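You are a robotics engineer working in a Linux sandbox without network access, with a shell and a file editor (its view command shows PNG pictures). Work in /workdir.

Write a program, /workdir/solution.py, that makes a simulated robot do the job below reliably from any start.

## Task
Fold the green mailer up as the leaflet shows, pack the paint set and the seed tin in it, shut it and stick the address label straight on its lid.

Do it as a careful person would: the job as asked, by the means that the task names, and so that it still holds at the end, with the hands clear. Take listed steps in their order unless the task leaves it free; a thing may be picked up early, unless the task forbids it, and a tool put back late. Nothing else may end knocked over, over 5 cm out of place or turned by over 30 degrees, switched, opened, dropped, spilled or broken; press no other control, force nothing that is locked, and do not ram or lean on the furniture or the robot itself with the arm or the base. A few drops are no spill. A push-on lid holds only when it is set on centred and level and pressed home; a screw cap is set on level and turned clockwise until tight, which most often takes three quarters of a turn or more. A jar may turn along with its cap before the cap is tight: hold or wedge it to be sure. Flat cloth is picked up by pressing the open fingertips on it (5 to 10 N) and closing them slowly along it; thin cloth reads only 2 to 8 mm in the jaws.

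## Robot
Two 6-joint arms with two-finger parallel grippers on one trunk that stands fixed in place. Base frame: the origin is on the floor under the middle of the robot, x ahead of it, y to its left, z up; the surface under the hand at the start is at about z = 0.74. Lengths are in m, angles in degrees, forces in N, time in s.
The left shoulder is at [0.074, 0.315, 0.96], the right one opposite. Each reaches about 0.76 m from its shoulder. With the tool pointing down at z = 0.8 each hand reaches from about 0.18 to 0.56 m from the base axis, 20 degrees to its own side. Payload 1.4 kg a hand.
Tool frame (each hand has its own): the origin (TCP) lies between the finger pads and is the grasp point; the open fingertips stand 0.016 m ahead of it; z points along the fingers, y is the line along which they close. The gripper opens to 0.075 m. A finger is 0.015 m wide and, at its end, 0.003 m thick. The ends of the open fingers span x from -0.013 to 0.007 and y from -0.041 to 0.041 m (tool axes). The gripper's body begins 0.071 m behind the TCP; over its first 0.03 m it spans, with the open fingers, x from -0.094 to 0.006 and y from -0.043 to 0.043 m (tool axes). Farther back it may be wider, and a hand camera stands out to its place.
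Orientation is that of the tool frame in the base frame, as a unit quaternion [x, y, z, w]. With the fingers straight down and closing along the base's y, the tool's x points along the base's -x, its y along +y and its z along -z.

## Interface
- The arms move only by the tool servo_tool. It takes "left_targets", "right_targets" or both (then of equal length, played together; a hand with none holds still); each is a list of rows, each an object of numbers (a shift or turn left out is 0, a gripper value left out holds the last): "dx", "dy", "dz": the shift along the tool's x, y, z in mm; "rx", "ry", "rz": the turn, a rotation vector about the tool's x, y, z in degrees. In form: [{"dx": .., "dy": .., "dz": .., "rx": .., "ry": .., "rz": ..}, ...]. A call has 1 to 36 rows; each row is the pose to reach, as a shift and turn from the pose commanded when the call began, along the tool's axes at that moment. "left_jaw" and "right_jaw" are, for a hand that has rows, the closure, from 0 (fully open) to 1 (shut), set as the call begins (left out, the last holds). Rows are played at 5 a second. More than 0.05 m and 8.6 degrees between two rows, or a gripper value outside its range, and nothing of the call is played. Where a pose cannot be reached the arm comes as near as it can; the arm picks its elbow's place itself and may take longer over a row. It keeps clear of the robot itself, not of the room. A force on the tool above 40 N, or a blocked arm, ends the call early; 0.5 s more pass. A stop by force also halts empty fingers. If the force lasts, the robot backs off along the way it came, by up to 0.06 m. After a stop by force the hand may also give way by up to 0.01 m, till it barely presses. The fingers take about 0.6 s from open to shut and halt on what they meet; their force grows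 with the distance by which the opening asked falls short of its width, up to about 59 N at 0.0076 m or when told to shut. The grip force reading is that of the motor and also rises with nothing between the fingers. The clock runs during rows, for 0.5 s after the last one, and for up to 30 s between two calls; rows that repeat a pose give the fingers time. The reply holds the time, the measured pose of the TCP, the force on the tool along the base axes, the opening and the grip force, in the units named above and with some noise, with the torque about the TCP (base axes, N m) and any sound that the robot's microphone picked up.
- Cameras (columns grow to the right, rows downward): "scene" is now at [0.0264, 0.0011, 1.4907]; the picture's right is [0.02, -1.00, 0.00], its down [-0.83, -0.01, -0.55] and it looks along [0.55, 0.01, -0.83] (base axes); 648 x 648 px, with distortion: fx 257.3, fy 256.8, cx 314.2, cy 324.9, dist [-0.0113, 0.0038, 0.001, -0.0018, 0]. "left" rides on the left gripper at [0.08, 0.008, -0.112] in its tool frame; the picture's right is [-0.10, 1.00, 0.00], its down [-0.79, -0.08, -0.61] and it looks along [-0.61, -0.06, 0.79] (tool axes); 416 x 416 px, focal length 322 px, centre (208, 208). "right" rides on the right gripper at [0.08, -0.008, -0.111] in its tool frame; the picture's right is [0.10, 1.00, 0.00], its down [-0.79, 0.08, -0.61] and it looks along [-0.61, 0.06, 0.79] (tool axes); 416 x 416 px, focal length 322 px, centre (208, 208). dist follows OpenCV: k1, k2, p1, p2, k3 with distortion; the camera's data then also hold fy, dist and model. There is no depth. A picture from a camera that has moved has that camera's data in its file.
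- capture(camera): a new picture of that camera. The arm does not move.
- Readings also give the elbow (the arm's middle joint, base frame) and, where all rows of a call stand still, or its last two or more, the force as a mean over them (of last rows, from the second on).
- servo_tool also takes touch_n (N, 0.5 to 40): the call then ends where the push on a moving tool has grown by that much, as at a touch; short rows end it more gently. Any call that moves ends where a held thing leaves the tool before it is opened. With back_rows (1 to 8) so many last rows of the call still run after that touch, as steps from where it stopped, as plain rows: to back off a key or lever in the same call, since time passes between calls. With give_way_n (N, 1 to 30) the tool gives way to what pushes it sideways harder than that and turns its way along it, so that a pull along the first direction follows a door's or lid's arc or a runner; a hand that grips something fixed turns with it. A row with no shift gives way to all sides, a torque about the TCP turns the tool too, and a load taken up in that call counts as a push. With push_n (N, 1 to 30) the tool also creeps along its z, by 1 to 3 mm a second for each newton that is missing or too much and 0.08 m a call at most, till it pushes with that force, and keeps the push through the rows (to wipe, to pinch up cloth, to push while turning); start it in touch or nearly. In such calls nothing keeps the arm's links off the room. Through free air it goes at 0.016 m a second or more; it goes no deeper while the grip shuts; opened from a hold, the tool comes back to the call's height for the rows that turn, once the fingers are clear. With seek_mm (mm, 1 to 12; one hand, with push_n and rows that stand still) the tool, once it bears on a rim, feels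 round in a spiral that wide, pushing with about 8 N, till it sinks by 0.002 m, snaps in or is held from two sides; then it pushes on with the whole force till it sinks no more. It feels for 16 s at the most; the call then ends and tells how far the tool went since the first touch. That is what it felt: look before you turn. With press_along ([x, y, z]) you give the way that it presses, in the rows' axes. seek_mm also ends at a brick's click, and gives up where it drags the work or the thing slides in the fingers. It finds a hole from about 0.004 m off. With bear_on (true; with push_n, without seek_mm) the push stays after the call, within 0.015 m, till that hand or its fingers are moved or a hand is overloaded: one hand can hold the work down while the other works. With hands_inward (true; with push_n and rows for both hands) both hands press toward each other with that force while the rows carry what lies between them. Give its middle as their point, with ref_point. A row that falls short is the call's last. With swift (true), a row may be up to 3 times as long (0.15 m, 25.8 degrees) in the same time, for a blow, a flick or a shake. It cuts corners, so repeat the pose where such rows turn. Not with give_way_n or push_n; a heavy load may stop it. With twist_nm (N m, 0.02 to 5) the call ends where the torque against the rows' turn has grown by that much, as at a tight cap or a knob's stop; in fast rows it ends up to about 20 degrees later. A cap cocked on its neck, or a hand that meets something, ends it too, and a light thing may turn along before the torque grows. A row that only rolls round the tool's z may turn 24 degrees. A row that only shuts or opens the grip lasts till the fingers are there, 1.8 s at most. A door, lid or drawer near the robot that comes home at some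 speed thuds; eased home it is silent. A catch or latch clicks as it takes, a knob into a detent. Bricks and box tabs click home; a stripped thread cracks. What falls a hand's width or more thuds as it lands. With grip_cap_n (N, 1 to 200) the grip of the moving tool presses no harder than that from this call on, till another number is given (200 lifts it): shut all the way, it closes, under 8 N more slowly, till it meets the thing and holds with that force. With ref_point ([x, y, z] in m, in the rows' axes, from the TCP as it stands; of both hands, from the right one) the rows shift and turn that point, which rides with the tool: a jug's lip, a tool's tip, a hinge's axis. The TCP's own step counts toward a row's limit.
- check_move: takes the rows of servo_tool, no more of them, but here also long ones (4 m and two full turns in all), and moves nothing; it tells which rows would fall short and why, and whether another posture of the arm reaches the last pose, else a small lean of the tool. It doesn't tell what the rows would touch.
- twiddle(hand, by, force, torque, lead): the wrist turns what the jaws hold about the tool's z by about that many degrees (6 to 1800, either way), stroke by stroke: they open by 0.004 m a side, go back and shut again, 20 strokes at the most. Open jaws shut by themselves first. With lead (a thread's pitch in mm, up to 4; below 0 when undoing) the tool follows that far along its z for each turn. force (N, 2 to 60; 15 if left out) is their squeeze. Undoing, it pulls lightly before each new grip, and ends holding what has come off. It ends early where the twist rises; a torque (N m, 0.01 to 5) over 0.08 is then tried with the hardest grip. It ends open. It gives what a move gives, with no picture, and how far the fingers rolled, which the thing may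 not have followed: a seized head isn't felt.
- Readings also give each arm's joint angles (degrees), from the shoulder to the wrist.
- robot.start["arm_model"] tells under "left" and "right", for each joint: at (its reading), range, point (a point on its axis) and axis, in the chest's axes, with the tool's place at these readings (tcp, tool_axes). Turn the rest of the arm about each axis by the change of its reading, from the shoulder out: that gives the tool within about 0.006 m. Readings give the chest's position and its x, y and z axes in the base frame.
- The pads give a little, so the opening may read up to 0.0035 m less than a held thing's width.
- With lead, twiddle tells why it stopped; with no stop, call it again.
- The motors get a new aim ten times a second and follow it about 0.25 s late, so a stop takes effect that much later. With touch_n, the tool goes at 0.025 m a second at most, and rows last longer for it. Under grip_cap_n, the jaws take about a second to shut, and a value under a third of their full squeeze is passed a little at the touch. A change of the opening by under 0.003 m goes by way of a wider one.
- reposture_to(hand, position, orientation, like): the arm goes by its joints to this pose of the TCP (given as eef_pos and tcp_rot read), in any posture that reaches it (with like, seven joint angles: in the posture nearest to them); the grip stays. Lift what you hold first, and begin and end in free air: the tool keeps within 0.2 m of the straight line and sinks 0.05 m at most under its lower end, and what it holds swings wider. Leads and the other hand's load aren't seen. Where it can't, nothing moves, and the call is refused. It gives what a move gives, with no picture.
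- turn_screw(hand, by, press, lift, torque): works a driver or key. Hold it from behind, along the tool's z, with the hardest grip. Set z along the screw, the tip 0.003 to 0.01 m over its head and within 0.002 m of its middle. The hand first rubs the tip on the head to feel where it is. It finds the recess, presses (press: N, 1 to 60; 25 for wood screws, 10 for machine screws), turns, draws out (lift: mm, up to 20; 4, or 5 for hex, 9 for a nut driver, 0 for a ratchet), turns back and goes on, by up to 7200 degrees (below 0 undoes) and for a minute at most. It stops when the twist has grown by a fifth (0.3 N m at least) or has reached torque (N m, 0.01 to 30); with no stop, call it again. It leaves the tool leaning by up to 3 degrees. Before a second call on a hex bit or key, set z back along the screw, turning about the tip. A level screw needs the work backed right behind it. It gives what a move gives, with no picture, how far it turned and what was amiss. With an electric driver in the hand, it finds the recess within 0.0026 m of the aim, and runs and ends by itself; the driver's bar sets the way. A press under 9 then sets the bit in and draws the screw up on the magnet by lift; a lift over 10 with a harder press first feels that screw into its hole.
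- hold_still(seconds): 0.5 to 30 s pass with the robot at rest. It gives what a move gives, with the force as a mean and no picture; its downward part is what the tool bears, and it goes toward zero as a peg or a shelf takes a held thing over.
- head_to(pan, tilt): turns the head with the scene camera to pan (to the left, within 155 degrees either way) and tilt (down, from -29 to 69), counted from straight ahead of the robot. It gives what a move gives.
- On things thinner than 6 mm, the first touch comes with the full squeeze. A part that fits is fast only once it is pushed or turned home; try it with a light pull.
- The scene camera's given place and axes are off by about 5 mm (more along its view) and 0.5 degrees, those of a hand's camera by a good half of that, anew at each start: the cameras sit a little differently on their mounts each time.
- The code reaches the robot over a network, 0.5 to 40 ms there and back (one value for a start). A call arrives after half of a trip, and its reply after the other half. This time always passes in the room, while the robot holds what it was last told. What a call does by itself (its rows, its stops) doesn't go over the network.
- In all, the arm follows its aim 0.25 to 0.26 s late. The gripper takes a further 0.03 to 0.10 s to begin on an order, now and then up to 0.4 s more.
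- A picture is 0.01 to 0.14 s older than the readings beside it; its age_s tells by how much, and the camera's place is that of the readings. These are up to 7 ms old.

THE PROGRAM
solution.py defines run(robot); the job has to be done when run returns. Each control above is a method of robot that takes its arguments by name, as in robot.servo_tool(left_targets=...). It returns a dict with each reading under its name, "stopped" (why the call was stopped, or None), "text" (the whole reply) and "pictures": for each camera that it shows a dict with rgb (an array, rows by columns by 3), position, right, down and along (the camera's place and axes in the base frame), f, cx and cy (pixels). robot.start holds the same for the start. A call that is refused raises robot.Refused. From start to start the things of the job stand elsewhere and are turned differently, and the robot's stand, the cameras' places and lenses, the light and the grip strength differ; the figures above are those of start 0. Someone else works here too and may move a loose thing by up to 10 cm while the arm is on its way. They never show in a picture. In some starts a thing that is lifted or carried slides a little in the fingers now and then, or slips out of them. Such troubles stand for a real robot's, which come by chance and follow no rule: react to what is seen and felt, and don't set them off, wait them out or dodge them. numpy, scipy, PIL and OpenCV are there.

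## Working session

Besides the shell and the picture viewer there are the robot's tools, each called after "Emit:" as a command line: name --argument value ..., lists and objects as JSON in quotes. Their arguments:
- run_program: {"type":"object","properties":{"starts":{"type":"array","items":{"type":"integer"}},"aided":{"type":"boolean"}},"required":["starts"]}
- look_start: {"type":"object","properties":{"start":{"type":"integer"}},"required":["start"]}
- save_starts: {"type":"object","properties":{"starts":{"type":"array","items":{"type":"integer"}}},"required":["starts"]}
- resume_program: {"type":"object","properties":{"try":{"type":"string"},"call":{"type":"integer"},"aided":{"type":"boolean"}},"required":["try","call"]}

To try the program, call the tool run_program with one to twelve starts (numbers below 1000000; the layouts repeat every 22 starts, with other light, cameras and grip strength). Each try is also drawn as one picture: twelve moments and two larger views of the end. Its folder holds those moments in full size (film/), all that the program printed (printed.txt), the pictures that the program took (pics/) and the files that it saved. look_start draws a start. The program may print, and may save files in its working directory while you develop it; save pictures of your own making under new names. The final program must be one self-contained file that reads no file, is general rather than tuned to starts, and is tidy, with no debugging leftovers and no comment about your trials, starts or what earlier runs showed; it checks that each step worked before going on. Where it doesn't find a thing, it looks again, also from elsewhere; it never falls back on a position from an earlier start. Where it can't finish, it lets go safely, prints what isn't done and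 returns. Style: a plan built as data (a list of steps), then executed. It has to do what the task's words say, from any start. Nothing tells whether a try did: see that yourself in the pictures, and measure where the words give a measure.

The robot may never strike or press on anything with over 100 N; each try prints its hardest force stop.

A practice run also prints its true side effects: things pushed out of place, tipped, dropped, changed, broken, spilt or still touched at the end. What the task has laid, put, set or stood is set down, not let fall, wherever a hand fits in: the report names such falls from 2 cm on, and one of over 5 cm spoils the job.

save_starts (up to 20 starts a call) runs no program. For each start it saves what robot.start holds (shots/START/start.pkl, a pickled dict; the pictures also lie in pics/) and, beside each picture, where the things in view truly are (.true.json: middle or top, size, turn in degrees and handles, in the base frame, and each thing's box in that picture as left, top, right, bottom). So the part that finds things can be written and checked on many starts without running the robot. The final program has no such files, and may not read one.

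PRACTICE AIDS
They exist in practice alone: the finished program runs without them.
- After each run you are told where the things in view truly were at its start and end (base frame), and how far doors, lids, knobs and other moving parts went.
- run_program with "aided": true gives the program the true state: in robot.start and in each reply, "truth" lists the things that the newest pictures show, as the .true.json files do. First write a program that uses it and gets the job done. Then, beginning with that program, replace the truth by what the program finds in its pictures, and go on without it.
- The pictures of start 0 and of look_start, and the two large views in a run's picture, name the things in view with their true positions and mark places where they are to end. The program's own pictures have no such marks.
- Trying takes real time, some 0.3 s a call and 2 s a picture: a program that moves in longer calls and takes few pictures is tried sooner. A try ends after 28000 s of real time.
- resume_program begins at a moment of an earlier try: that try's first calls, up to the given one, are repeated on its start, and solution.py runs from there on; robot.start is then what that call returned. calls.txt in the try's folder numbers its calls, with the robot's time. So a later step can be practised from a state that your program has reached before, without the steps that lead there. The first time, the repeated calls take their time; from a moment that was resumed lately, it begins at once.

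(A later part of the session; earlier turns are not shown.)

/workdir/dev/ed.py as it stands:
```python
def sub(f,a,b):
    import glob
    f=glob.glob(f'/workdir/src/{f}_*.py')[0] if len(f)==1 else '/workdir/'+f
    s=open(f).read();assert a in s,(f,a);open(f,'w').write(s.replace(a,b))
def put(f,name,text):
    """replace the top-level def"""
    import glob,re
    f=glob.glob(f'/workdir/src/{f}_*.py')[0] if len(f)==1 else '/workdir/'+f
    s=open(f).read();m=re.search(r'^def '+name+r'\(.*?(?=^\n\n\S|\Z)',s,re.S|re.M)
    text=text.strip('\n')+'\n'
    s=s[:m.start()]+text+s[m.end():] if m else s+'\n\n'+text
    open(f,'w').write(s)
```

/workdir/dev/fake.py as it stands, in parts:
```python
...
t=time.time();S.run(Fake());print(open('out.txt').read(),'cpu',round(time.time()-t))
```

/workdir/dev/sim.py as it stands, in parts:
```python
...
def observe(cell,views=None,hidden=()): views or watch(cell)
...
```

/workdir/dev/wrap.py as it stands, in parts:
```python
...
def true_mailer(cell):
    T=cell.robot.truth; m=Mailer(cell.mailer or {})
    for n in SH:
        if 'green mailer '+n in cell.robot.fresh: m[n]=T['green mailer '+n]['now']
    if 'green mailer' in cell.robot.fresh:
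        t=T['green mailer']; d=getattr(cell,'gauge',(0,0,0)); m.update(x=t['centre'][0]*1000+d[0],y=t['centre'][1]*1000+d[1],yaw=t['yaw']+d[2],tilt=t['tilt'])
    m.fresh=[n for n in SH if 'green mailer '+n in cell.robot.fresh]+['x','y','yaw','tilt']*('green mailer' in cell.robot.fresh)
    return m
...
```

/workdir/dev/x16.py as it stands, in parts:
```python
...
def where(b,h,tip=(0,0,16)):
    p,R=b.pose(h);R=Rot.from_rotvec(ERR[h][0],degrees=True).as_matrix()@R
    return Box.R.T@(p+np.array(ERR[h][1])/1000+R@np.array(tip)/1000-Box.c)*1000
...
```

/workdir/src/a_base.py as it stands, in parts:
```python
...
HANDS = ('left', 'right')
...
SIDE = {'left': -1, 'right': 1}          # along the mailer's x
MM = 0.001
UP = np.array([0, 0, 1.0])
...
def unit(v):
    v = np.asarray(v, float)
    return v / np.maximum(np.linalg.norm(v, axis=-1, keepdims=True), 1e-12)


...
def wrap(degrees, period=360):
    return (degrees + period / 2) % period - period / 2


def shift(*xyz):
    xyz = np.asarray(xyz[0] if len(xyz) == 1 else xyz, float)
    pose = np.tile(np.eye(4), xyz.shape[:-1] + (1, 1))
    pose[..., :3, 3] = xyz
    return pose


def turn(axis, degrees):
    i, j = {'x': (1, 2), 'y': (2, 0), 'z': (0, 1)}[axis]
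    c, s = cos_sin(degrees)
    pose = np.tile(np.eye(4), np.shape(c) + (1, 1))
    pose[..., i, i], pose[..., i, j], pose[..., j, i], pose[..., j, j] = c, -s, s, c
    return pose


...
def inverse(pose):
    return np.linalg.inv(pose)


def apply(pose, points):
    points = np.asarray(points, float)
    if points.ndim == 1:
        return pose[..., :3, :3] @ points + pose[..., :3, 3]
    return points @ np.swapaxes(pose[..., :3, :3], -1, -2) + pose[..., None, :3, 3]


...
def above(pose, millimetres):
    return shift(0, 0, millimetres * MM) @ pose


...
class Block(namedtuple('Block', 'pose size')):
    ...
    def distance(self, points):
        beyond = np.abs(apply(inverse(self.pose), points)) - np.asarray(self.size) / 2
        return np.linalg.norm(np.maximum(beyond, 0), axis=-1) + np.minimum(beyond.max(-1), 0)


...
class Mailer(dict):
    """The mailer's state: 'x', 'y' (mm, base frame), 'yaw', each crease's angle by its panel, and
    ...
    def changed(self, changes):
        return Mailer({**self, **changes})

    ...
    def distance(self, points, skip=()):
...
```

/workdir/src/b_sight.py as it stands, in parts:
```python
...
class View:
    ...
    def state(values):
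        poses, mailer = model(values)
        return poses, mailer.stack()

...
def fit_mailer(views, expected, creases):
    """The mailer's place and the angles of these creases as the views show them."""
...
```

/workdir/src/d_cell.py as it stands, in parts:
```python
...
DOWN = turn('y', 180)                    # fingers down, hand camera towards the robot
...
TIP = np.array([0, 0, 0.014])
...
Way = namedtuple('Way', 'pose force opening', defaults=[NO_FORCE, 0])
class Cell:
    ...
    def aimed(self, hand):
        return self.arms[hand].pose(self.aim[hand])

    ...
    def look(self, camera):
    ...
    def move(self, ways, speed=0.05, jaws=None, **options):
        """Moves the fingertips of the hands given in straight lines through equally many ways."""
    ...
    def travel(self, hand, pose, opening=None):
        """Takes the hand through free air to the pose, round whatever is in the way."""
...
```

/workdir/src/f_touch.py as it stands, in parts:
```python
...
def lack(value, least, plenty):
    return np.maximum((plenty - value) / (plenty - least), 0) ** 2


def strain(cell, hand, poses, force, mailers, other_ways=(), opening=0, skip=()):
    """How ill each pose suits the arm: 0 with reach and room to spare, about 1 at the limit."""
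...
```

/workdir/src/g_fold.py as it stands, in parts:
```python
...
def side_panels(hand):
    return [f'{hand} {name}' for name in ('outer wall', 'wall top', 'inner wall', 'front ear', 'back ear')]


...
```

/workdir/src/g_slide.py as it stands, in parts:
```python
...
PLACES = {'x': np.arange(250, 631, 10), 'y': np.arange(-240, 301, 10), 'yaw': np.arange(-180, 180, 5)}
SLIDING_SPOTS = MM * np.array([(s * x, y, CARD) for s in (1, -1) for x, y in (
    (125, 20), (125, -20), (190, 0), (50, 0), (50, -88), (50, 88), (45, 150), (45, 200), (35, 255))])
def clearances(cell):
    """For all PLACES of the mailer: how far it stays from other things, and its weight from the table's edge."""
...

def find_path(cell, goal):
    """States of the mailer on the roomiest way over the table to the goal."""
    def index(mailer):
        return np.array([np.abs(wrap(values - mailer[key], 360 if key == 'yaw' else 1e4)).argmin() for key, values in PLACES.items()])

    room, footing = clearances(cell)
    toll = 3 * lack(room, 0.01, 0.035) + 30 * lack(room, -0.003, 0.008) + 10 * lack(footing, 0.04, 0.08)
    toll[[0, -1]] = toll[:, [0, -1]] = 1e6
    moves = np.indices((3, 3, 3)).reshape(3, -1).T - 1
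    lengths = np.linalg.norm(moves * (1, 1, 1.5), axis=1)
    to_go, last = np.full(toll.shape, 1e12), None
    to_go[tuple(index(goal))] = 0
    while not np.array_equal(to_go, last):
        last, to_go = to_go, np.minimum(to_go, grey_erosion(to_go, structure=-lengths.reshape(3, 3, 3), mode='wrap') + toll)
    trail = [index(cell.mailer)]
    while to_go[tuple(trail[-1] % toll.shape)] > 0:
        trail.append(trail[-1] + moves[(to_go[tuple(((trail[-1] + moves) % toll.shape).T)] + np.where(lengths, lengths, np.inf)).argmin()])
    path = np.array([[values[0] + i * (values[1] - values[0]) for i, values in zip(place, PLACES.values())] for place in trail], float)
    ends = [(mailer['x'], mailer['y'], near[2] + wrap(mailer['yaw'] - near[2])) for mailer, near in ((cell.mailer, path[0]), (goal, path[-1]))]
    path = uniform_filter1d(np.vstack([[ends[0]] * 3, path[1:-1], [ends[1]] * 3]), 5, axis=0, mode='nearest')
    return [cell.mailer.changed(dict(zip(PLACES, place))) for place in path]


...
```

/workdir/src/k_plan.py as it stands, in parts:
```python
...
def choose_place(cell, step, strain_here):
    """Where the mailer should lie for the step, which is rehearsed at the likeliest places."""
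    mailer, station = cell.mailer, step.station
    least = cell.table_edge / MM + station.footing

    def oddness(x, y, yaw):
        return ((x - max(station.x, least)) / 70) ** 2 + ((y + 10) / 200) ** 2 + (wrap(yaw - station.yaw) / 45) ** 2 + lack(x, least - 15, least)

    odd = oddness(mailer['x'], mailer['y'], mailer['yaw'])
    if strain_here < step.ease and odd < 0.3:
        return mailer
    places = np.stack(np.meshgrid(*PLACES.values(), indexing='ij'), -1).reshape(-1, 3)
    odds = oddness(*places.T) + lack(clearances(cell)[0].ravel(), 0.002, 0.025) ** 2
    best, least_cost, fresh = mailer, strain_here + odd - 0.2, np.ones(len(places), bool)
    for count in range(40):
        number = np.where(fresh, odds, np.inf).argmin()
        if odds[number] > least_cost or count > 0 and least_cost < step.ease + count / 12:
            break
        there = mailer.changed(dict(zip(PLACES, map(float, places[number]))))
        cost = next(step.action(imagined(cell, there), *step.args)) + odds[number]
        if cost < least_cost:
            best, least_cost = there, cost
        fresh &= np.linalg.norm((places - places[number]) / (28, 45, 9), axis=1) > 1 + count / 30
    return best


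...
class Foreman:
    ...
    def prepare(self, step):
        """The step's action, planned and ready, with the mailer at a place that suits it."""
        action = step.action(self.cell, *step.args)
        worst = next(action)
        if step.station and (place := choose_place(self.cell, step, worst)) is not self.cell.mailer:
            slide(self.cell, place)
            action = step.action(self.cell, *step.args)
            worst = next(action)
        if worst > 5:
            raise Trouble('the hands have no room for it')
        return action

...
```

Emit:
run_program --starts '[8,16,17]' --aided true

```text
start 8: the program ran to its end; ended at 293 s after 196 calls; force stops 0; side effects: none; picture: runs/072_start8/film.png
truly, at the start (base frame, m): green mailer middle [0.446, 0.103, 0.741], turned -83.0 degrees; paint set middle [0.489, 0.442, 0.758], turned 47.0 degrees; green mailer inside top [0.45, 0.104, 0.743], turned -83.0 degrees; seed tin middle [0.555, 0.381, 0.758], turned 47.0 degrees; address label middle [0.46, -0.293, 0.815], turned -103.0 degrees; green mailer right front ear middle [0.373, -0.021, 0.741], turned to -0.0 degrees (shut 90.0, open 0.0); green mailer front wall middle [0.359, 0.093, 0.741], turned to 0.0 degrees (shut 90.0, open 0.0); green mailer right outer wall middle [0.461, -0.021, 0.741], turned to -0.0 degrees (shut 90.0, open 0.0); green mailer right wall top middle [0.465, -0.055, 0.741], turned to 0.0 degrees (shut 90.0, open 0.0); green mailer right inner wall middle [0.469, -0.089, 0.741], turned to 0.0 degrees (shut 90.0, open 0.0); green mailer left front ear middle [0.346, 0.207, 0.741], turned to -0.0 degrees (shut 90.0, open 0.0); green mailer right back ear middle [0.545, -0.001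, 0.741], turned to 0.0 degrees (shut 90.0, open 0.0); green mailer left outer wall middle [0.431, 0.227, 0.741], turned to -0.0 degrees (shut 90.0, open 0.0); green mailer back wall middle [0.533, 0.114, 0.741], turned to -0.0 degrees (shut 90.0, open 0.0); gift board middle [0.524, 0.409, 0.744], turned 47.0 degrees; green mailer left wall top middle [0.427, 0.262, 0.741], turned to 0.0 degrees (shut 90.0, open 0.0)
truly, at the end (base frame, m): green mailer middle [0.416, 0.106, 0.742], turned -82.0 degrees; paint set middle [0.489, 0.442, 0.758], turned 47.0 degrees; green mailer inside top [0.42, 0.107, 0.743], turned -82.0 degrees; seed tin middle [0.555, 0.381, 0.758], turned 47.0 degrees; green mailer right outer wall middle [0.434, -0.017, 0.742], turned to -0.0 degrees (shut 90.0, open 0.0); green mailer right wall top middle [0.439, -0.052, 0.742], turned to 0.7 degrees (shut 90.0, open 0.0); green mailer left outer wall middle [0.398, 0.23, 0.742], turned to -0.0 degrees (shut 90.0, open 0.0); green mailer left wall top middle [0.393, 0.264, 0.742], turned to 0.6 degrees (shut 90.0, open 0.0); green mailer left front ear middle [0.314, 0.208, 0.742], turned to 0.0 degrees (shut 90.0, open 0.0); green mailer right inner wall middle [0.444, -0.086, 0.742], turned to -0.0 degrees (shut 90.0, open 0.0); green mailer right front ear middle [0.347, -0.02, 0.742], turned to 0.1 degrees (shut 90.0, open 0.0); green mailer left inner wall middle [0.388, 0.298, 0.742], turned to -0.0 degrees (shut 90.0, open 0.0); green mailer right back ear middle [0.519, 0.005, 0.742], turned to 0.1 degrees (shut 90.0, open 0.0); green mailer left back ear middle [0.485, 0.233, 0.742], turned to 0.0 degrees (shut 90.0, open 0.0); green mailer front wall middle [0.329, 0.094, 0.742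], turned to 0.1 degrees (shut 90.0, open 0.0); green mailer back wall middle [0.504, 0.119, 0.742], turned to -0.0 degrees (shut 90.0, open 0.0)
truly, parts that move: green mailer right front ear turns from 90 (shut) to 0 (open) degrees: -0 at the start, -0 to 0.1 on the way, 0.1 at the end; green mailer front wall turns from 90 (shut) to 0 (open) degrees: 0 at the start, 0 to 0.1 on the way, 0.1 at the end; green mailer right outer wall turns from 90 (shut) to 0 (open) degrees: -0 at the start, -0 to -0 on the way, -0 at the end; green mailer right wall top turns from 90 (shut) to 0 (open) degrees: 0 at the start, 0 to 0.7 on the way, 0.7 at the end; green mailer right inner wall turns from 90 (shut) to 0 (open) degrees: 0 at the start, 0 to 0 on the way, -0 at the end; green mailer left front ear turns from 90 (shut) to 0 (open) degrees: -0 at the start, -0 to -0 on the way, 0 at the end; green mailer right back ear turns from 90 (shut) to 0 (open) degrees: 0 at the start, 0 to 0.1 on the way, 0.1 at the end; green mailer left outer wall turns from 90 (shut) to 0 (open) degrees: -0 at the start, -0 to -0 on the way, -0 at the end

start 16: the program ran to its end; ended at 299 s after 202 calls; force stops 0; side effects: none; picture: runs/072_start16/film.png
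truly, at the start (base frame, m): green mailer middle [0.44, 0.021, 0.741], turned -94.0 degrees; paint set middle [0.459, 0.448, 0.758], turned 6.0 degrees; green mailer inside top [0.444, 0.021, 0.743], turned -94.0 degrees; seed tin middle [0.468, 0.358, 0.758], turned 6.0 degrees; address label middle [0.467, -0.293, 0.815], turned -100.0 degrees; green mailer left front ear middle [0.36, 0.141, 0.741], turned to -0.0 degrees (shut 90.0, open 0.0); green mailer left wall top middle [0.45, 0.181, 0.741], turned to 0.0 degrees (shut 90.0, open 0.0); green mailer left inner wall middle [0.452, 0.215, 0.741], turned to 0.0 degrees (shut 90.0, open 0.0); green mailer left outer wall middle [0.447, 0.146, 0.741], turned to -0.0 degrees (shut 90.0, open 0.0); green mailer front wall middle [0.352, 0.026, 0.741], turned to 0.0 degrees (shut 90.0, open 0.0); green mailer left back ear middle [0.533, 0.13, 0.741], turned to 0.0 degrees (shut 90.0, open 0.0); label feeder middle [0.511, -0.301, 0.777], turned -100.0 degrees; gift board middle [0.464, 0.4, 0.744], turned 6.0 degrees; green mailer back wall middle [0.528, 0.016, 0.741], turned to -0.0 degrees (shut 90.0, open 0.0); green mailer right inner wall middle [0.428, -0.173, 0.741], turned to 0.0 degrees (shut 90.0, open 0.0); green mailer right front ear middle [0.346, -0.088, 0.741], turned to -0.0 degrees (shut 90.0, open 0.0)
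truly, at the end (base frame, m): green mailer middle [0.455, 0.018, 0.742], turned -98.0 degrees; green mailer inside top [0.459, 0.017, 0.743], turned -98.0 degrees; seed tin middle [0.468, 0.358, 0.758], turned 6.0 degrees; green mailer right outer wall middle [0.437, -0.106, 0.741], turned to -0.0 degrees (shut 90.0, open 0.0); green mailer left outer wall middle [0.473, 0.141, 0.741], turned to -0.0 degrees (shut 90.0, open 0.0); green mailer right wall top middle [0.432, -0.141, 0.742], turned to 0.6 degrees (shut 90.0, open 0.0); green mailer left wall top middle [0.478, 0.176, 0.742], turned to 0.5 degrees (shut 90.0, open 0.0); green mailer left front ear middle [0.386, 0.144, 0.742], turned to 0.0 degrees (shut 90.0, open 0.0); green mailer right inner wall middle [0.427, -0.174, 0.742], turned to -0.0 degrees (shut 90.0, open 0.0); green mailer left inner wall middle [0.483, 0.21, 0.742], turned to -0.0 degrees (shut 90.0, open 0.0); green mailer right front ear middle [0.353, -0.084, 0.742], turned to 0.1 degrees (shut 90.0, open 0.0); green mailer right back ear middle [0.525, -0.109, 0.742], turned to 0.1 degrees (shut 90.0, open 0.0); green mailer left back ear middle [0.558, 0.119, 0.742], turned to 0.1 degrees (shut 90.0, open 0.0); green mailer front wall middle [0.369, 0.03, 0.742], turned to 0.1 degrees (shut 90.0, open 0.0); green mailer back wall middle [0.543, 0.005, 0.742], turned to -0.0 degrees (shut 90.0, open 0.0); green mailer right lid wing middle [0.613, -0.112, 0.742], turned to 0.0 degrees (shut 90.0, open 0.0)
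truly, parts that move: green mailer left front ear turns from 90 (shut) to 0 (open) degrees: -0 at the start, -0 to -0 on the way, 0 at the end; green mailer left wall top turns from 90 (shut) to 0 (open) degrees: 0 at the start, 0 to 0.6 on the way, 0.5 at the end; green mailer left inner wall turns from 90 (shut) to 0 (open) degrees: 0 at the start, 0 to 0 on the way, -0 at the end; green mailer left outer wall turns from 90 (shut) to 0 (open) degrees: -0 at the start, -0 to -0 on the way, -0 at the end; green mailer front wall turns from 90 (shut) to 0 (open) degrees: 0 at the start, 0 to 0.1 on the way, 0.1 at the end; green mailer left back ear turns from 90 (shut) to 0 (open) degrees: 0 at the start, 0 to 0.1 on the way, 0.1 at the end; green mailer back wall turns from 90 (shut) to 0 (open) degrees: -0 at the start, -0 to -0 on the way, -0 at the end; green mailer right inner wall turns from 90 (shut) to 0 (open) degrees: 0 at the start, 0 to 0 on the way, -0 at the end

start 17: the program ran to its end; ended at 256 s after 178 calls; force stops 0; side effects: kit box left side is still touched; picture: runs/072_start17/film.png
truly, at the start (base frame, m): green mailer middle [0.429, 0.034, 0.741], turned -88.0 degrees; green mailer inside top [0.433, 0.034, 0.743], turned -88.0 degrees; seed tin middle [0.547, 0.49, 0.758], turned -148.0 degrees; address label middle [0.476, -0.26, 0.815], turned -81.0 degrees; green mailer right front ear middle [0.348, -0.084, 0.741], turned to -0.0 degrees (shut 90.0, open 0.0); green mailer left front ear middle [0.338, 0.145, 0.741], turned to -0.0 degrees (shut 90.0, open 0.0); green mailer left inner wall middle [0.421, 0.228, 0.741], turned to 0.0 degrees (shut 90.0, open 0.0); green mailer front wall middle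 [0.342, 0.03, 0.741], turned to 0.0 degrees (shut 90.0, open 0.0); green mailer left wall top middle [0.423, 0.194, 0.741], turned to 0.0 degrees (shut 90.0, open 0.0); green mailer left outer wall middle [0.424, 0.159, 0.741], turned to -0.0 degrees (shut 90.0, open 0.0); green mailer right outer wall middle [0.435, -0.091, 0.741], turned to -0.0 degrees (shut 90.0, open 0.0); green mailer right wall top middle [0.436, -0.126, 0.741], turned to 0.0 degrees (shut 90.0, open 0.0); green mailer right inner wall middle [0.437, -0.16, 0.741], turned to 0.0 degrees (shut 90.0, open 0.0); green mailer left back ear middle [0.511, 0.153, 0.741], turned to 0.0 degrees (shut 90.0, open 0.0); green mailer right back ear middle [0.521, -0.077, 0.741], turned to 0.0 degrees (shut 90.0, open 0.0); green mailer back wall middle [0.517, 0.038, 0.741], turned to -0.0 degrees (shut 90.0, open 0.0)
truly, at the end (base frame, m): green mailer middle [0.447, 0.031, 0.741], turned -89.0 degrees; green mailer inside top [0.451, 0.031, 0.743], turned -89.0 degrees; seed tin middle [0.547, 0.49, 0.758], turned -148.0 degrees; address label middle [0.476, -0.26, 0.815], turned -81.0 degrees; green mailer left outer wall middle [0.445, 0.156, 0.741], turned to -0.0 degrees (shut 90.0, open 0.0); green mailer left wall top middle [0.445, 0.191, 0.742], turned to 0.5 degrees (shut 90.0, open 0.0); green mailer right outer wall middle [0.449, -0.094, 0.741], turned to -0.0 degrees (shut 90.0, open 0.0); green mailer left inner wall middle [0.444, 0.226, 0.742], turned to -0.0 degrees (shut 90.0, open 0.0); green mailer right wall top middle [0.45, -0.128, 0.742], turned to 0.7 degrees (shut 90.0, open 0.0); green mailer left back ear middle [0.532, 0.148, 0.742], turned to 0.0 degrees (shut 90.0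, open 0.0); green mailer left front ear middle [0.359, 0.145, 0.742], turned to 0.1 degrees (shut 90.0, open 0.0); green mailer right back ear middle [0.536, -0.082, 0.742], turned to 0.1 degrees (shut 90.0, open 0.0); green mailer right inner wall middle [0.451, -0.163, 0.742], turned to -0.0 degrees (shut 90.0, open 0.0); green mailer right front ear middle [0.363, -0.085, 0.742], turned to 0.1 degrees (shut 90.0, open 0.0); green mailer back wall middle [0.536, 0.033, 0.741], turned to 0.0 degrees (shut 90.0, open 0.0); green mailer front wall middle [0.36, 0.03, 0.742], turned to 0.1 degrees (shut 90.0, open 0.0)
truly, parts that move: green mailer right front ear turns from 90 (shut) to 0 (open) degrees: -0 at the start, -0 to 0.1 on the way, 0.1 at the end; green mailer left front ear turns from 90 (shut) to 0 (open) degrees: -0 at the start, -0 to 0.1 on the way, 0.1 at the end; green mailer left inner wall turns from 90 (shut) to 0 (open) degrees: 0 at the start, 0 to 0 on the way, -0 at the end; green mailer front wall turns from 90 (shut) to 0 (open) degrees: 0 at the start, 0 to 0.1 on the way, 0.1 at the end; green mailer left wall top turns from 90 (shut) to 0 (open) degrees: 0 at the start, 0 to 0.6 on the way, 0.5 at the end; green mailer left outer wall turns from 90 (shut) to 0 (open) degrees: -0 at the start, -0 to -0 on the way, -0 at the end; green mailer right outer wall turns from 90 (shut) to 0 (open) degrees: -0 at the start, -0 to -0 on the way, -0 at the end; green mailer right wall top turns from 90 (shut) to 0 (open) degrees: 0 at the start, 0 to 0.7 on the way, 0.7 at the end
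```

```bash
cd /workdir; for d in runs/072*; do grep -v ' \.\|==' $d/out.txt | cut -c1-130; done
```

```text
  gauge [-8.  6.  0.] edge 0.284 ['stand', 'mast', 'leaflet', 'shirt', 'board', 'seed tin', 'paint set', 'label', 'feeder']
166 #105 start x=432 y=27 yaw=-94
> (20, 0, 5, 0.06) [np.float64(0.68), np.float64(-1.0), 0.5] [-2.3 -0.6 -6.5] [-2.9  0.4 -6.4] [-0. -0.  1.] [3. 1. 2.]
> (10, 0, 5, 0.06) [np.float64(0.82), np.float64(-1.0), 0.5] [ 2.2 -0.3 -5.2] [ 3.7  0.1 -6.5] [4. 1. 1.] [-9. -3.  0.]
> (0, 0, 5, 0.06) [np.float64(0.85), np.float64(0.0), 0.62] [-2.1 -0.1 -5.7] [-2.6 -0.2 -5.4] [-4. -1.  0.] [-2.  2.  0.]
> (20, 0, 10, 0.06) [np.float64(0.82), np.float64(-2.0), 0.5] [ 3.5 -0.7 -8.8] [  7.5   0.8 -14. ] [13.  4.  1.] [-10.  -5.   1.]
> (20, 0, 5, 0.025) [np.float64(0.68), np.float64(1.0), 0.5] [-3.  -0.3 -5.9] [-2.1  0.1 -7.2] [ 4. -0.  2.] [-1.  1.  2.]
> (20, 40, 5, 0.06) [np.float64(0.82), np.float64(1.0), 0.5] [ 4.5 -0.9 -8.3] [ 3.   1.  -6.8] [-9.  4.  1.] [ 1. -2.  2.]
> (35, 0, 5, 0.06) [np.float64(0.68), np.float64(0.0), 0.5] [-3.1 -0.2 -5.9] [-1.9  0.  -7.3] [ 3. -1.  2.] [-0.  3.  3.]
(-12, 0, 5, 0.06) the left hand cannot reach
> (20, 0, 2.5, 0.06) [np.float64(1.75), np.float64(1.0), 1.38] [ 2.8 -0.9 -5. ] [ 2.3  0.9 -4.9] [-5.  2.  2.] [-0. -1.  3.]
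> (5, 40, 7, 0.06) [np.float64(0.98), np.float64(-2.0), 0.5] [-3.7  0.4 -7.6] [-2.8 -0.8 -7.9] [-1. -3.  0.] [-12.   0.  -0.]
  gauge [-5. -1.  0.] edge 0.292 ['stand', 'mast', 'leaflet', 'shirt', 'board', 'seed tin', 'paint set', 'label', 'feeder']
156 #99 start x=424 y=33 yaw=-88
> (20, 0, 5, 0.06) [np.float64(0.6), np.float64(-1.0), 0.5] [-2.4 -0.2 -6.9] [-2.3  0.6 -7.1] [ 3. -2.  2.] [3. 2. 3.]
> (10, 0, 5, 0.06) [np.float64(0.8), np.float64(-3.0), 0.38] [ 2.4 -0.4 -5.6] [ 3.9  0.4 -6.7] [ 5. -1.  1.] [-10.  -4.   1.]
> (0, 0, 5, 0.06) [np.float64(0.78), np.float64(-1.0), 0.38] [-3.1  0.3 -5.8] [-1.9 -0.1 -5.5] [ 3. -4.  1.] [-9. -1.  0.]
> (20, 0, 10, 0.06) [np.float64(0.8), np.float64(0.0), 0.38] [  5.6   0.1 -11.6] [  5.4   1.1 -11.3] [2. 1. 2.] [ 4. -4.  1.]
> (20, 0, 5, 0.025) [np.float64(0.68), np.float64(-1.0), 0.5] [-3.3 -0.1 -5.8] [-1.8  0.5 -7.2] [ 6. -2.  3.] [-1.  1.  2.]
> (20, 40, 5, 0.06) [np.float64(0.85), np.float64(1.0), 0.62] [ 3.8 -0.3 -7.6] [ 3.1  0.7 -6.7] [-3.  2.  2.] [ 2. -1.  2.]
> (35, 0, 5, 0.06) [np.float64(0.62), np.float64(0.0), 0.5] [-2.1 -0.6 -8.2] [-1.3  0.7 -7.7] [ 3. -1.  4.] [2. 2. 3.]
(-12, 0, 5, 0.06) the left hand cannot reach
(20, 0, 2.5, 0.06) the left hand cannot reach
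(5, 40, 7, 0.06) the left hand cannot reach
  gauge [-2. -2.  0.] edge 0.29 ['stand', 'mast', 'leaflet', 'shirt', 'board', 'seed tin', 'paint set', 'label', 'feeder']
182 #107 start x=444 y=101 yaw=-83
> (20, 0, 5, 0.06) [np.float64(0.62), np.float64(2.0), 0.38] [-1.7  0.3 -7.2] [-3.1 -0.1 -5.8] [-4. -1.  1.] [3. 3. 2.]
> (10, 0, 5, 0.06) [np.float64(0.7), np.float64(-1.0), 0.5] [ 2.4 -0.5 -5.2] [ 2.7  0.2 -5.6] [ 1. -0.  0.] [-1. -3.  0.]
> (0, 0, 5, 0.06) [np.float64(0.88), np.float64(0.0), 0.5] [-1.8  0.4 -5.3] [-2.6 -0.3 -5.6] [-11.   0.  -0.] [-0.  3.  1.]
> (20, 0, 10, 0.06) [np.float64(0.82), np.float64(-1.0), 0.5] [ 4.6 -1.1 -9.7] [  6.1   0.6 -11.9] [ 5. -0.  0.] [-3. -4.  0.]
> (20, 0, 5, 0.025) [np.float64(0.68), np.float64(1.0), 0.38] [-1.6  0.3 -7.2] [-2.9  0.1 -6. ] [-4. -1.  0.] [3. 1. 2.]
> (20, 40, 5, 0.06) [np.float64(0.78), np.float64(-1.0), 0.62] [ 2.7 -0.5 -5.9] [ 3.4  0.7 -6.6] [ 2. -0.  1.] [-1. -3.  2.]
> (35, 0, 5, 0.06) [np.float64(0.57), np.float64(1.0), 0.38] [-1.4  0.3 -8.1] [-3.   0.1 -6.1] [-0. -2.  1.] [4. 2. 4.]
(-12, 0, 5, 0.06) the right hand cannot reach
> (20, 0, 2.5, 0.06) [np.float64(0.57), np.float64(0.0), 0.38] [ 3.5 -0.2 -5.6] [ 1.4  0.3 -3.4] [-9.  1.  1.] [ 2. -1.  2.]
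> (5, 40, 7, 0.06) [np.float64(0.88), np.float64(2.0), 0.5] [-3.  -0.  -7.7] [-3.   0.3 -8.1] [-10.  -1.  -1.] [-7.  1.  0.]
```

```bash
cd /workdir; python3 - <<'E'
import sys;sys.path.insert(0,'dev')
from ed import *
s=open('src/g_slide.py').read()
s=s[:s.index('def find_path')]+'''def chart(cell, goal):
    """A function that gives, from any state of the mailer, its states on the roomiest way to the goal."""
    def index(mailer):
        return np.array([np.abs(wrap(values - mailer[key], 360 if key == 'yaw' else 1e4)).argmin() for key, values in PLACES.items()])

    room, footing = clearances(cell)
    toll = 3 * lack(room, 0.01, 0.035) + 30 * lack(room, -0.003, 0.008) + 10 * lack(footing, 0.04, 0.08)
    toll[[0, -1]] = toll[:, [0, -1]] = 1e6
    moves = np.indices((3, 3, 3)).reshape(3, -1).T - 1
    lengths = np.linalg.norm(moves * (1, 1, 1.5), axis=1)
    to_go, last = np.full(toll.shape, 1e12), None
    to_go[tuple(index(goal))] = 0
    while not np.array_equal(to_go, last):
        last, to_go = to_go, np.minimum(to_go, grey_erosion(to_go, structure=-lengths.reshape(3, 3, 3), mode='wrap') + toll)

    def path_from(start):
        trail = [index(start)]
        while to_go[tuple(trail[-1] % toll.shape)] > 0:
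            ahead = to_go[tuple(((trail[-1] + moves) % toll.shape).T)]
            trail.append(trail[-1] + moves[(ahead + np.where(lengths, lengths, np.inf)).argmin()])
        path = np.array([[values[0] + i * (values[1] - values[0]) for i, values in zip(place, PLACES.values())] for place in trail], float)
        ends = [(mailer['x'], mailer['y'], near[2] + wrap(mailer['yaw'] - near[2])) for mailer, near in ((start, path[0]), (goal, path[-1]))]
        path = uniform_filter1d(np.vstack([[ends[0]] * 2, path[1:-1], [ends[1]] * 2]), 3, axis=0, mode='nearest')
        return [start.changed(dict(zip(PLACES, place))) for place in path]

    return path_from


def worth_of(cell, hand, grips, path, skip=()):
    """How far along the path, and how easily, the hand can keep each grip (a pose in the mailer's frame)."""
    costs = np.array([strain(cell, hand, state.pose @ grips, -5 * UP, [state], skip=skip)
                      + lack(apply(state.pose @ grips, TIP)[:, 0] - cell.table_edge, 0.02, 0.04) for state in path])
    return (np.cumprod(costs < 1.2, 0) * (1 - costs / 3)).sum(0)


def choose_pinch(cell, path, sides):
    """The grip of one hand on a finished side of the box that takes it farthest along the path."""
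    options = []
    for side in sides:
        grips = np.array([shift(SIDE[side] * 90 * MM, 0, 56 * MM) @ turn('z', roll) @ DOWN @ turn('y', -tilt)
                          for roll in (90, -90) for tilt in (20, 10, 30, 40, 50)])
        for hand in HANDS:
            options += zip(worth_of(cell, hand, grips, path, side_panels(side)), [{hand: grip} for grip in grips])
    return max(options, key=lambda option: option[0])


def choose_fingertips(cell, path):
    """The grips in which both hands' fingertips, pressed on the card, take it farthest along the path."""
    mailer, middle, options = cell.mailer, path[len(path) // 3].pose, []
    spots = SLIDING_SPOTS[mailer.distance(apply(mailer.pose, SLIDING_SPOTS)) < 3 * MM]
    if mailer['lid'] > 80:
        spots = np.array([(60, 10, 64), (-60, 10, 64)]) * MM
    for hand in HANDS:
        x, y, _ = (spots - apply(inverse(middle), cell.arms[hand].foot[:3, 3])).T
        grips = np.vstack([shift(spots) @ turn('z', np.degrees(np.arctan2(y, x))) @ turn('x', SIDE[hand] * lean) @ DOWN
                           @ turn('y', -tilt) @ shift(0, 0, -16 * MM) for lean in (0, 15) for tilt in range(10, 51, 10)])
        options.append(list(zip(worth_of(cell, hand, grips, path), grips)))
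    pairs = [(min(a_worth, b_worth) * np.interp(np.linalg.norm((a - b)[:2, 3]), (0.08, 0.18, 0.35), (0, 0.3, 1)), dict(zip(HANDS, (a, b))))
             for a_worth, a in options[0] for b_worth, b in options[1]]
    best, poses = (0, {}), np.array([state.pose for state in path])
    for worth, grips in sorted(pairs, key=lambda pair: -pair[0]):
        if worth <= best[0]:
            break
        apart = cell.apart({hand: cell.arms[hand].joints(poses @ grips[hand]) for hand in HANDS}, dict.fromkeys(HANDS, 0))
        best = max(best, (worth * np.cumprod(~(apart < 0.025)).mean(), grips), key=lambda pair: pair[0])
    return best


def miss(mailer, goal):
    """How far the mailer is from its goal; under 1 it has arrived."""
    return max(np.hypot(goal['x'] - mailer['x'], goal['y'] - mailer['y']) / 10, abs(wrap(goal['yaw'] - mailer['yaw'])) / 4)


def tow(cell, grips, path_from):
    """Takes the mailer along its path, looking after each short move, for as long as the grips last."""
    opening, weight = (0, 6) if len(grips) > 1 else (36, 1.5)
    poses = {hand: cell.mailer.pose @ grip for hand, grip in grips.items()}
    for hand, pose in poses.items():
        cell.travel(hand, above(pose, 20 + opening / 2), opening)
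    cell.move({hand: [pose] for hand, pose in poses.items()}, speed=0.04)
    cell.move({hand: [Way(pose, -weight * UP)] * 3 for hand, pose in poses.items()}, jaws=dict.fromkeys(grips, 0), grip_cap_n=40)
    slips = dict.fromkeys(grips, np.zeros(3))
    for count in range(15):
        path = path_from(cell.mailer)
        ahead = path[3]
        poses = {hand: ahead.pose @ shift(slips[hand]) @ grip for hand, grip in grips.items()}
        joints = {**cell.aim, **{hand: cell.arms[hand].joints(pose) for hand, pose in poses.items()}}
        worst = max(strain(cell, hand, pose[None], -weight * UP, [ahead], skip=cell.locked)[0] for hand, pose in poses.items())
        if count and (miss(cell.mailer, path[-1]) < 0.6 or worst > 1.5 or cell.apart(joints) < 0.02
                      or max(map(np.linalg.norm, slips.values())) > 0.04):
            break
        forces = {hand: weight * (0.45 * unit(apply(pose, TIP) - apply(cell.aimed(hand), TIP)) - UP) for hand, pose in poses.items()}
        cell.move({hand: [Way(cell.aimed(hand), forces[hand]), Way(poses[hand], forces[hand])] for hand in grips})
        cell.mailer = fit_mailer([cell.look('scene')], path[2], [])
        slips = {hand: apply(inverse(cell.mailer.pose) @ poses[hand], TIP) - apply(grip, TIP) for hand, grip in grips.items()}
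    cell.move({hand: [cell.pose(hand)] * 2 + [above(cell.pose(hand), 30 + opening / 2)] for hand in grips},
              jaws=dict.fromkeys(grips, opening))


def slide(cell, goal):
    """Slides the mailer over the table to the goal, or as near to it as it will go."""
    path_from, left = chart(cell, goal), [np.inf] * 2
    sides = [side for side in SIDE if side + ' inner wall' in cell.locked and cell.mailer['lid'] < 30]
    while miss(cell.mailer, goal) > 1:
        path = path_from(cell.mailer)
        worth, grips = choose_pinch(cell, path[:30], sides) if sides else choose_fingertips(cell, path[:12])
        if not worth or len(path) >= min(left[:-1]):
            return
        left.append(len(path))
        tow(cell, grips, path_from)
        cell.mailer = fit_mailer([cell.look('scene')], cell.mailer, [])
'''
open('src/g_slide.py','w').write(s)
sub('k',"""            slide(self.cell, place)
""","""            slide(self.cell, place)
            observe(self.cell)
""")
sub('k',"best, least_cost, fresh = mailer, strain_here + odd - 0.2, np.ones(len(places), bool)","best, least_cost, fresh = mailer, strain_here + odd - 0.3, np.ones(len(places), bool)")
E
cat >> dev/wrap.py <<'E'
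_tow=tow
def tow(cell,grips,path_from):
    n=cell.robot.n;a=Mailer(cell.mailer)
    _tow(cell,grips,path_from);m=cell.mailer;t=true_mailer(cell)
    print('  tow',*[(apply(g,TIP)/MM).round().astype(int)[:2].tolist() for g in grips.values()],f'{(cell.robot.n-n-10)//3}x ->',*[round(m[k]) for k in PLACES],*[f'({k}{wrap(m[k]-t[k]):+.0f})' for k in PLACES if abs(wrap(m[k]-t[k]))>4])
E
cat dev/fake.py dev/sim.py
```

```text
"""Dry run of solution.py on a robot that follows perfectly."""
import sys,os,pickle,numpy as np,time
sys.path.insert(0,'/workdir');os.chdir('/workdir/tmp')
import solution as S
class Fake:
    class Refused(Exception): pass
    def __init__(s):
        s.start=pickle.load(open('/workdir/shots/16/start.pkl','rb'));s.t=0;s.start.pop('truth',None)
        st=S.rich(S.MARK[1]) if S.MARK else S.Cell(s).__dict__;s.P=dict(st['command']);s.w={h:st['opening'][h]/1000 for h in S.HANDS};s.start.update(s.rep())
    def rep(s):
        o=dict(t=s.t,text='',stopped=None)
        for h in S.HANDS: o.update({h+'_eef_pos':s.P[h][:3,3],h+'_tcp_rot':S.Rotation.from_matrix(s.P[h][:3,:3]).as_quat(),h+'_grip_width':s.w[h],h+'_joint angles':[0]*7})
        return o
    def check_move(s,**k): return dict(text='')
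    def hold_still(s,seconds): s.t+=seconds;return s.rep()
    def reposture_to(s,**k): return s.rep()
    def head_to(s,**k): return s.rep()
    def capture(s,camera): return dict(text='',pictures=s.start['pictures'])
    def servo_tool(s,**k):
        for h in S.HANDS:
            if h+'_targets' in k:
                r=list(k[h+'_targets'][-1].values());s.P[h]=s.P[h]@S.rigid(np.array(r[:3])/1000,r[3:]);n=len(k[h+'_targets'])
            if h+'_jaw' in k: s.w[h]=0.075*(1-k[h+'_jaw'])
        s.t+=n*0.2+0.5;return s.rep()
t=time.time();S.run(Fake());print(open('out.txt').read(),'cpu',round(time.time()-t))
"""Blind dry run over layouts."""
import sys,os,glob
os.chdir('/workdir/tmp')
exec(''.join(open(f).read() for f in sorted(glob.glob('/workdir/src/*.py')))+open('/workdir/dev/wrap.py').read())
plan_pair=_pp;Cell.move=_move;Cell.wait=_wait
LAY=rich(eval(open('/workdir/dev/layouts.txt').read()))
class Fake:
    class Refused(Exception): pass
    def __init__(s):
        s.start=pickle.load(open('/workdir/shots/16/start.pkl','rb'));s.t=0;s.start.pop('truth',None)
        s.P={h:Arm(h).read_pose(PARK[h]) for h in HANDS};s.w={h:.075 for h in HANDS};s.start.update(s.rep())
    def rep(s):
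        o=dict(t=s.t,text='',stopped=None)
        for h in HANDS: o.update({h+'_eef_pos':s.P[h][:3,3],h+'_tcp_rot':Rotation.from_matrix(s.P[h][:3,:3]).as_quat(),h+'_grip_width':s.w[h],h+'_joint angles':[0]*7})
        return o
    def check_move(s,**k): return dict(text='')
    def hold_still(s,seconds): s.t+=seconds;cell.clicks+=1;return s.rep()
    def reposture_to(s,**k): return s.rep()
    def head_to(s,**k): return s.rep()
    def servo_tool(s,**k):
        for h in HANDS:
            if h+'_targets' in k:
                r=list(k[h+'_targets'][-1].values());s.P[h]=s.P[h]@rigid(np.array(r[:3])/1000,r[3:]);n=len(k[h+'_targets']);assert np.isfinite(r).all()
            if h+'_jaw' in k: s.w[h]=0.075*(1-k[h+'_jaw']) or (NOW[0]=='pack' and ('grip_cap_n' in k or h in cell.taken_from))*SIZES[PAINTS if cell.packed else TIN][1]
        s.t+=n*0.2+0.5;return s.rep()
Cell.joints=lambda s,h:s.aim[h] if h in s.aim else PARK[h]
Cell.push=lambda s,h:s.force[h]
class V: pose=np.eye(4)
Cell.look=lambda s,c:V()
def observe(cell,views=None,hidden=()): views or watch(cell)
def find_thing(view,name,top,reach):
    if name==LABEL and NOW[0]=='press_label': return Block(shift(top)@turn('z',cell.mailer['yaw']),SIZES[name])
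    return cell.blocks.get(name) or Block(shift(top)@shift(0,0,-SIZES[name][2]/2),SIZES[name])
def find_label(*a): return {LABEL:cell.blocks[LABEL]}
def survey(cell):
    yield 0
    cell.mailer=L['mailer'];cell.blocks.update(L['blocks']);cell.table_edge=L['edge']
def calibrate(cell,h): yield 0
_fp=find_path;_ps=plan_sliding
def plan_sliding(cell,path):
    r=_ps(cell,path);n=len(r['left']);c=min(b.distance(placed(m.stack(),RIM_PANEL,RIM_POINT)).min() for m in path[:n] for b in cell.blocks.values())
    print(f'    stroke {n}/{len(path)} clear {c*1000:.0f}');return r
for n in sys.argv[2:]:
    L=LAY[int(n)];cell=Cell(Spy(Fake()));sys.stdout=open(f'sim{n}.txt','w',buffering=1)
    if sys.argv[1]=='late':
        perform(survey(cell));P=make_plan();k=[s.what for s in P].index('find the seed tin')
        cell.mailer=Mailer(x=max(410,L['edge']*1000+100),y=(L['blocks'][BOARD].top[1]+L['blocks'][LABEL].top[1])*300-20,yaw=-90)
        for s in P[:k]: cell.mailer.update({a:u for a,(_,u) in s.creases.items()})
        cell.boss=[{s.what for s in P[:k]},set(),P[k].what]
    try: work(cell,sys.argv[1] if sys.argv[1] not in('late','all') else None)
    except Exception: traceback.print_exc(file=sys.stdout)
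```

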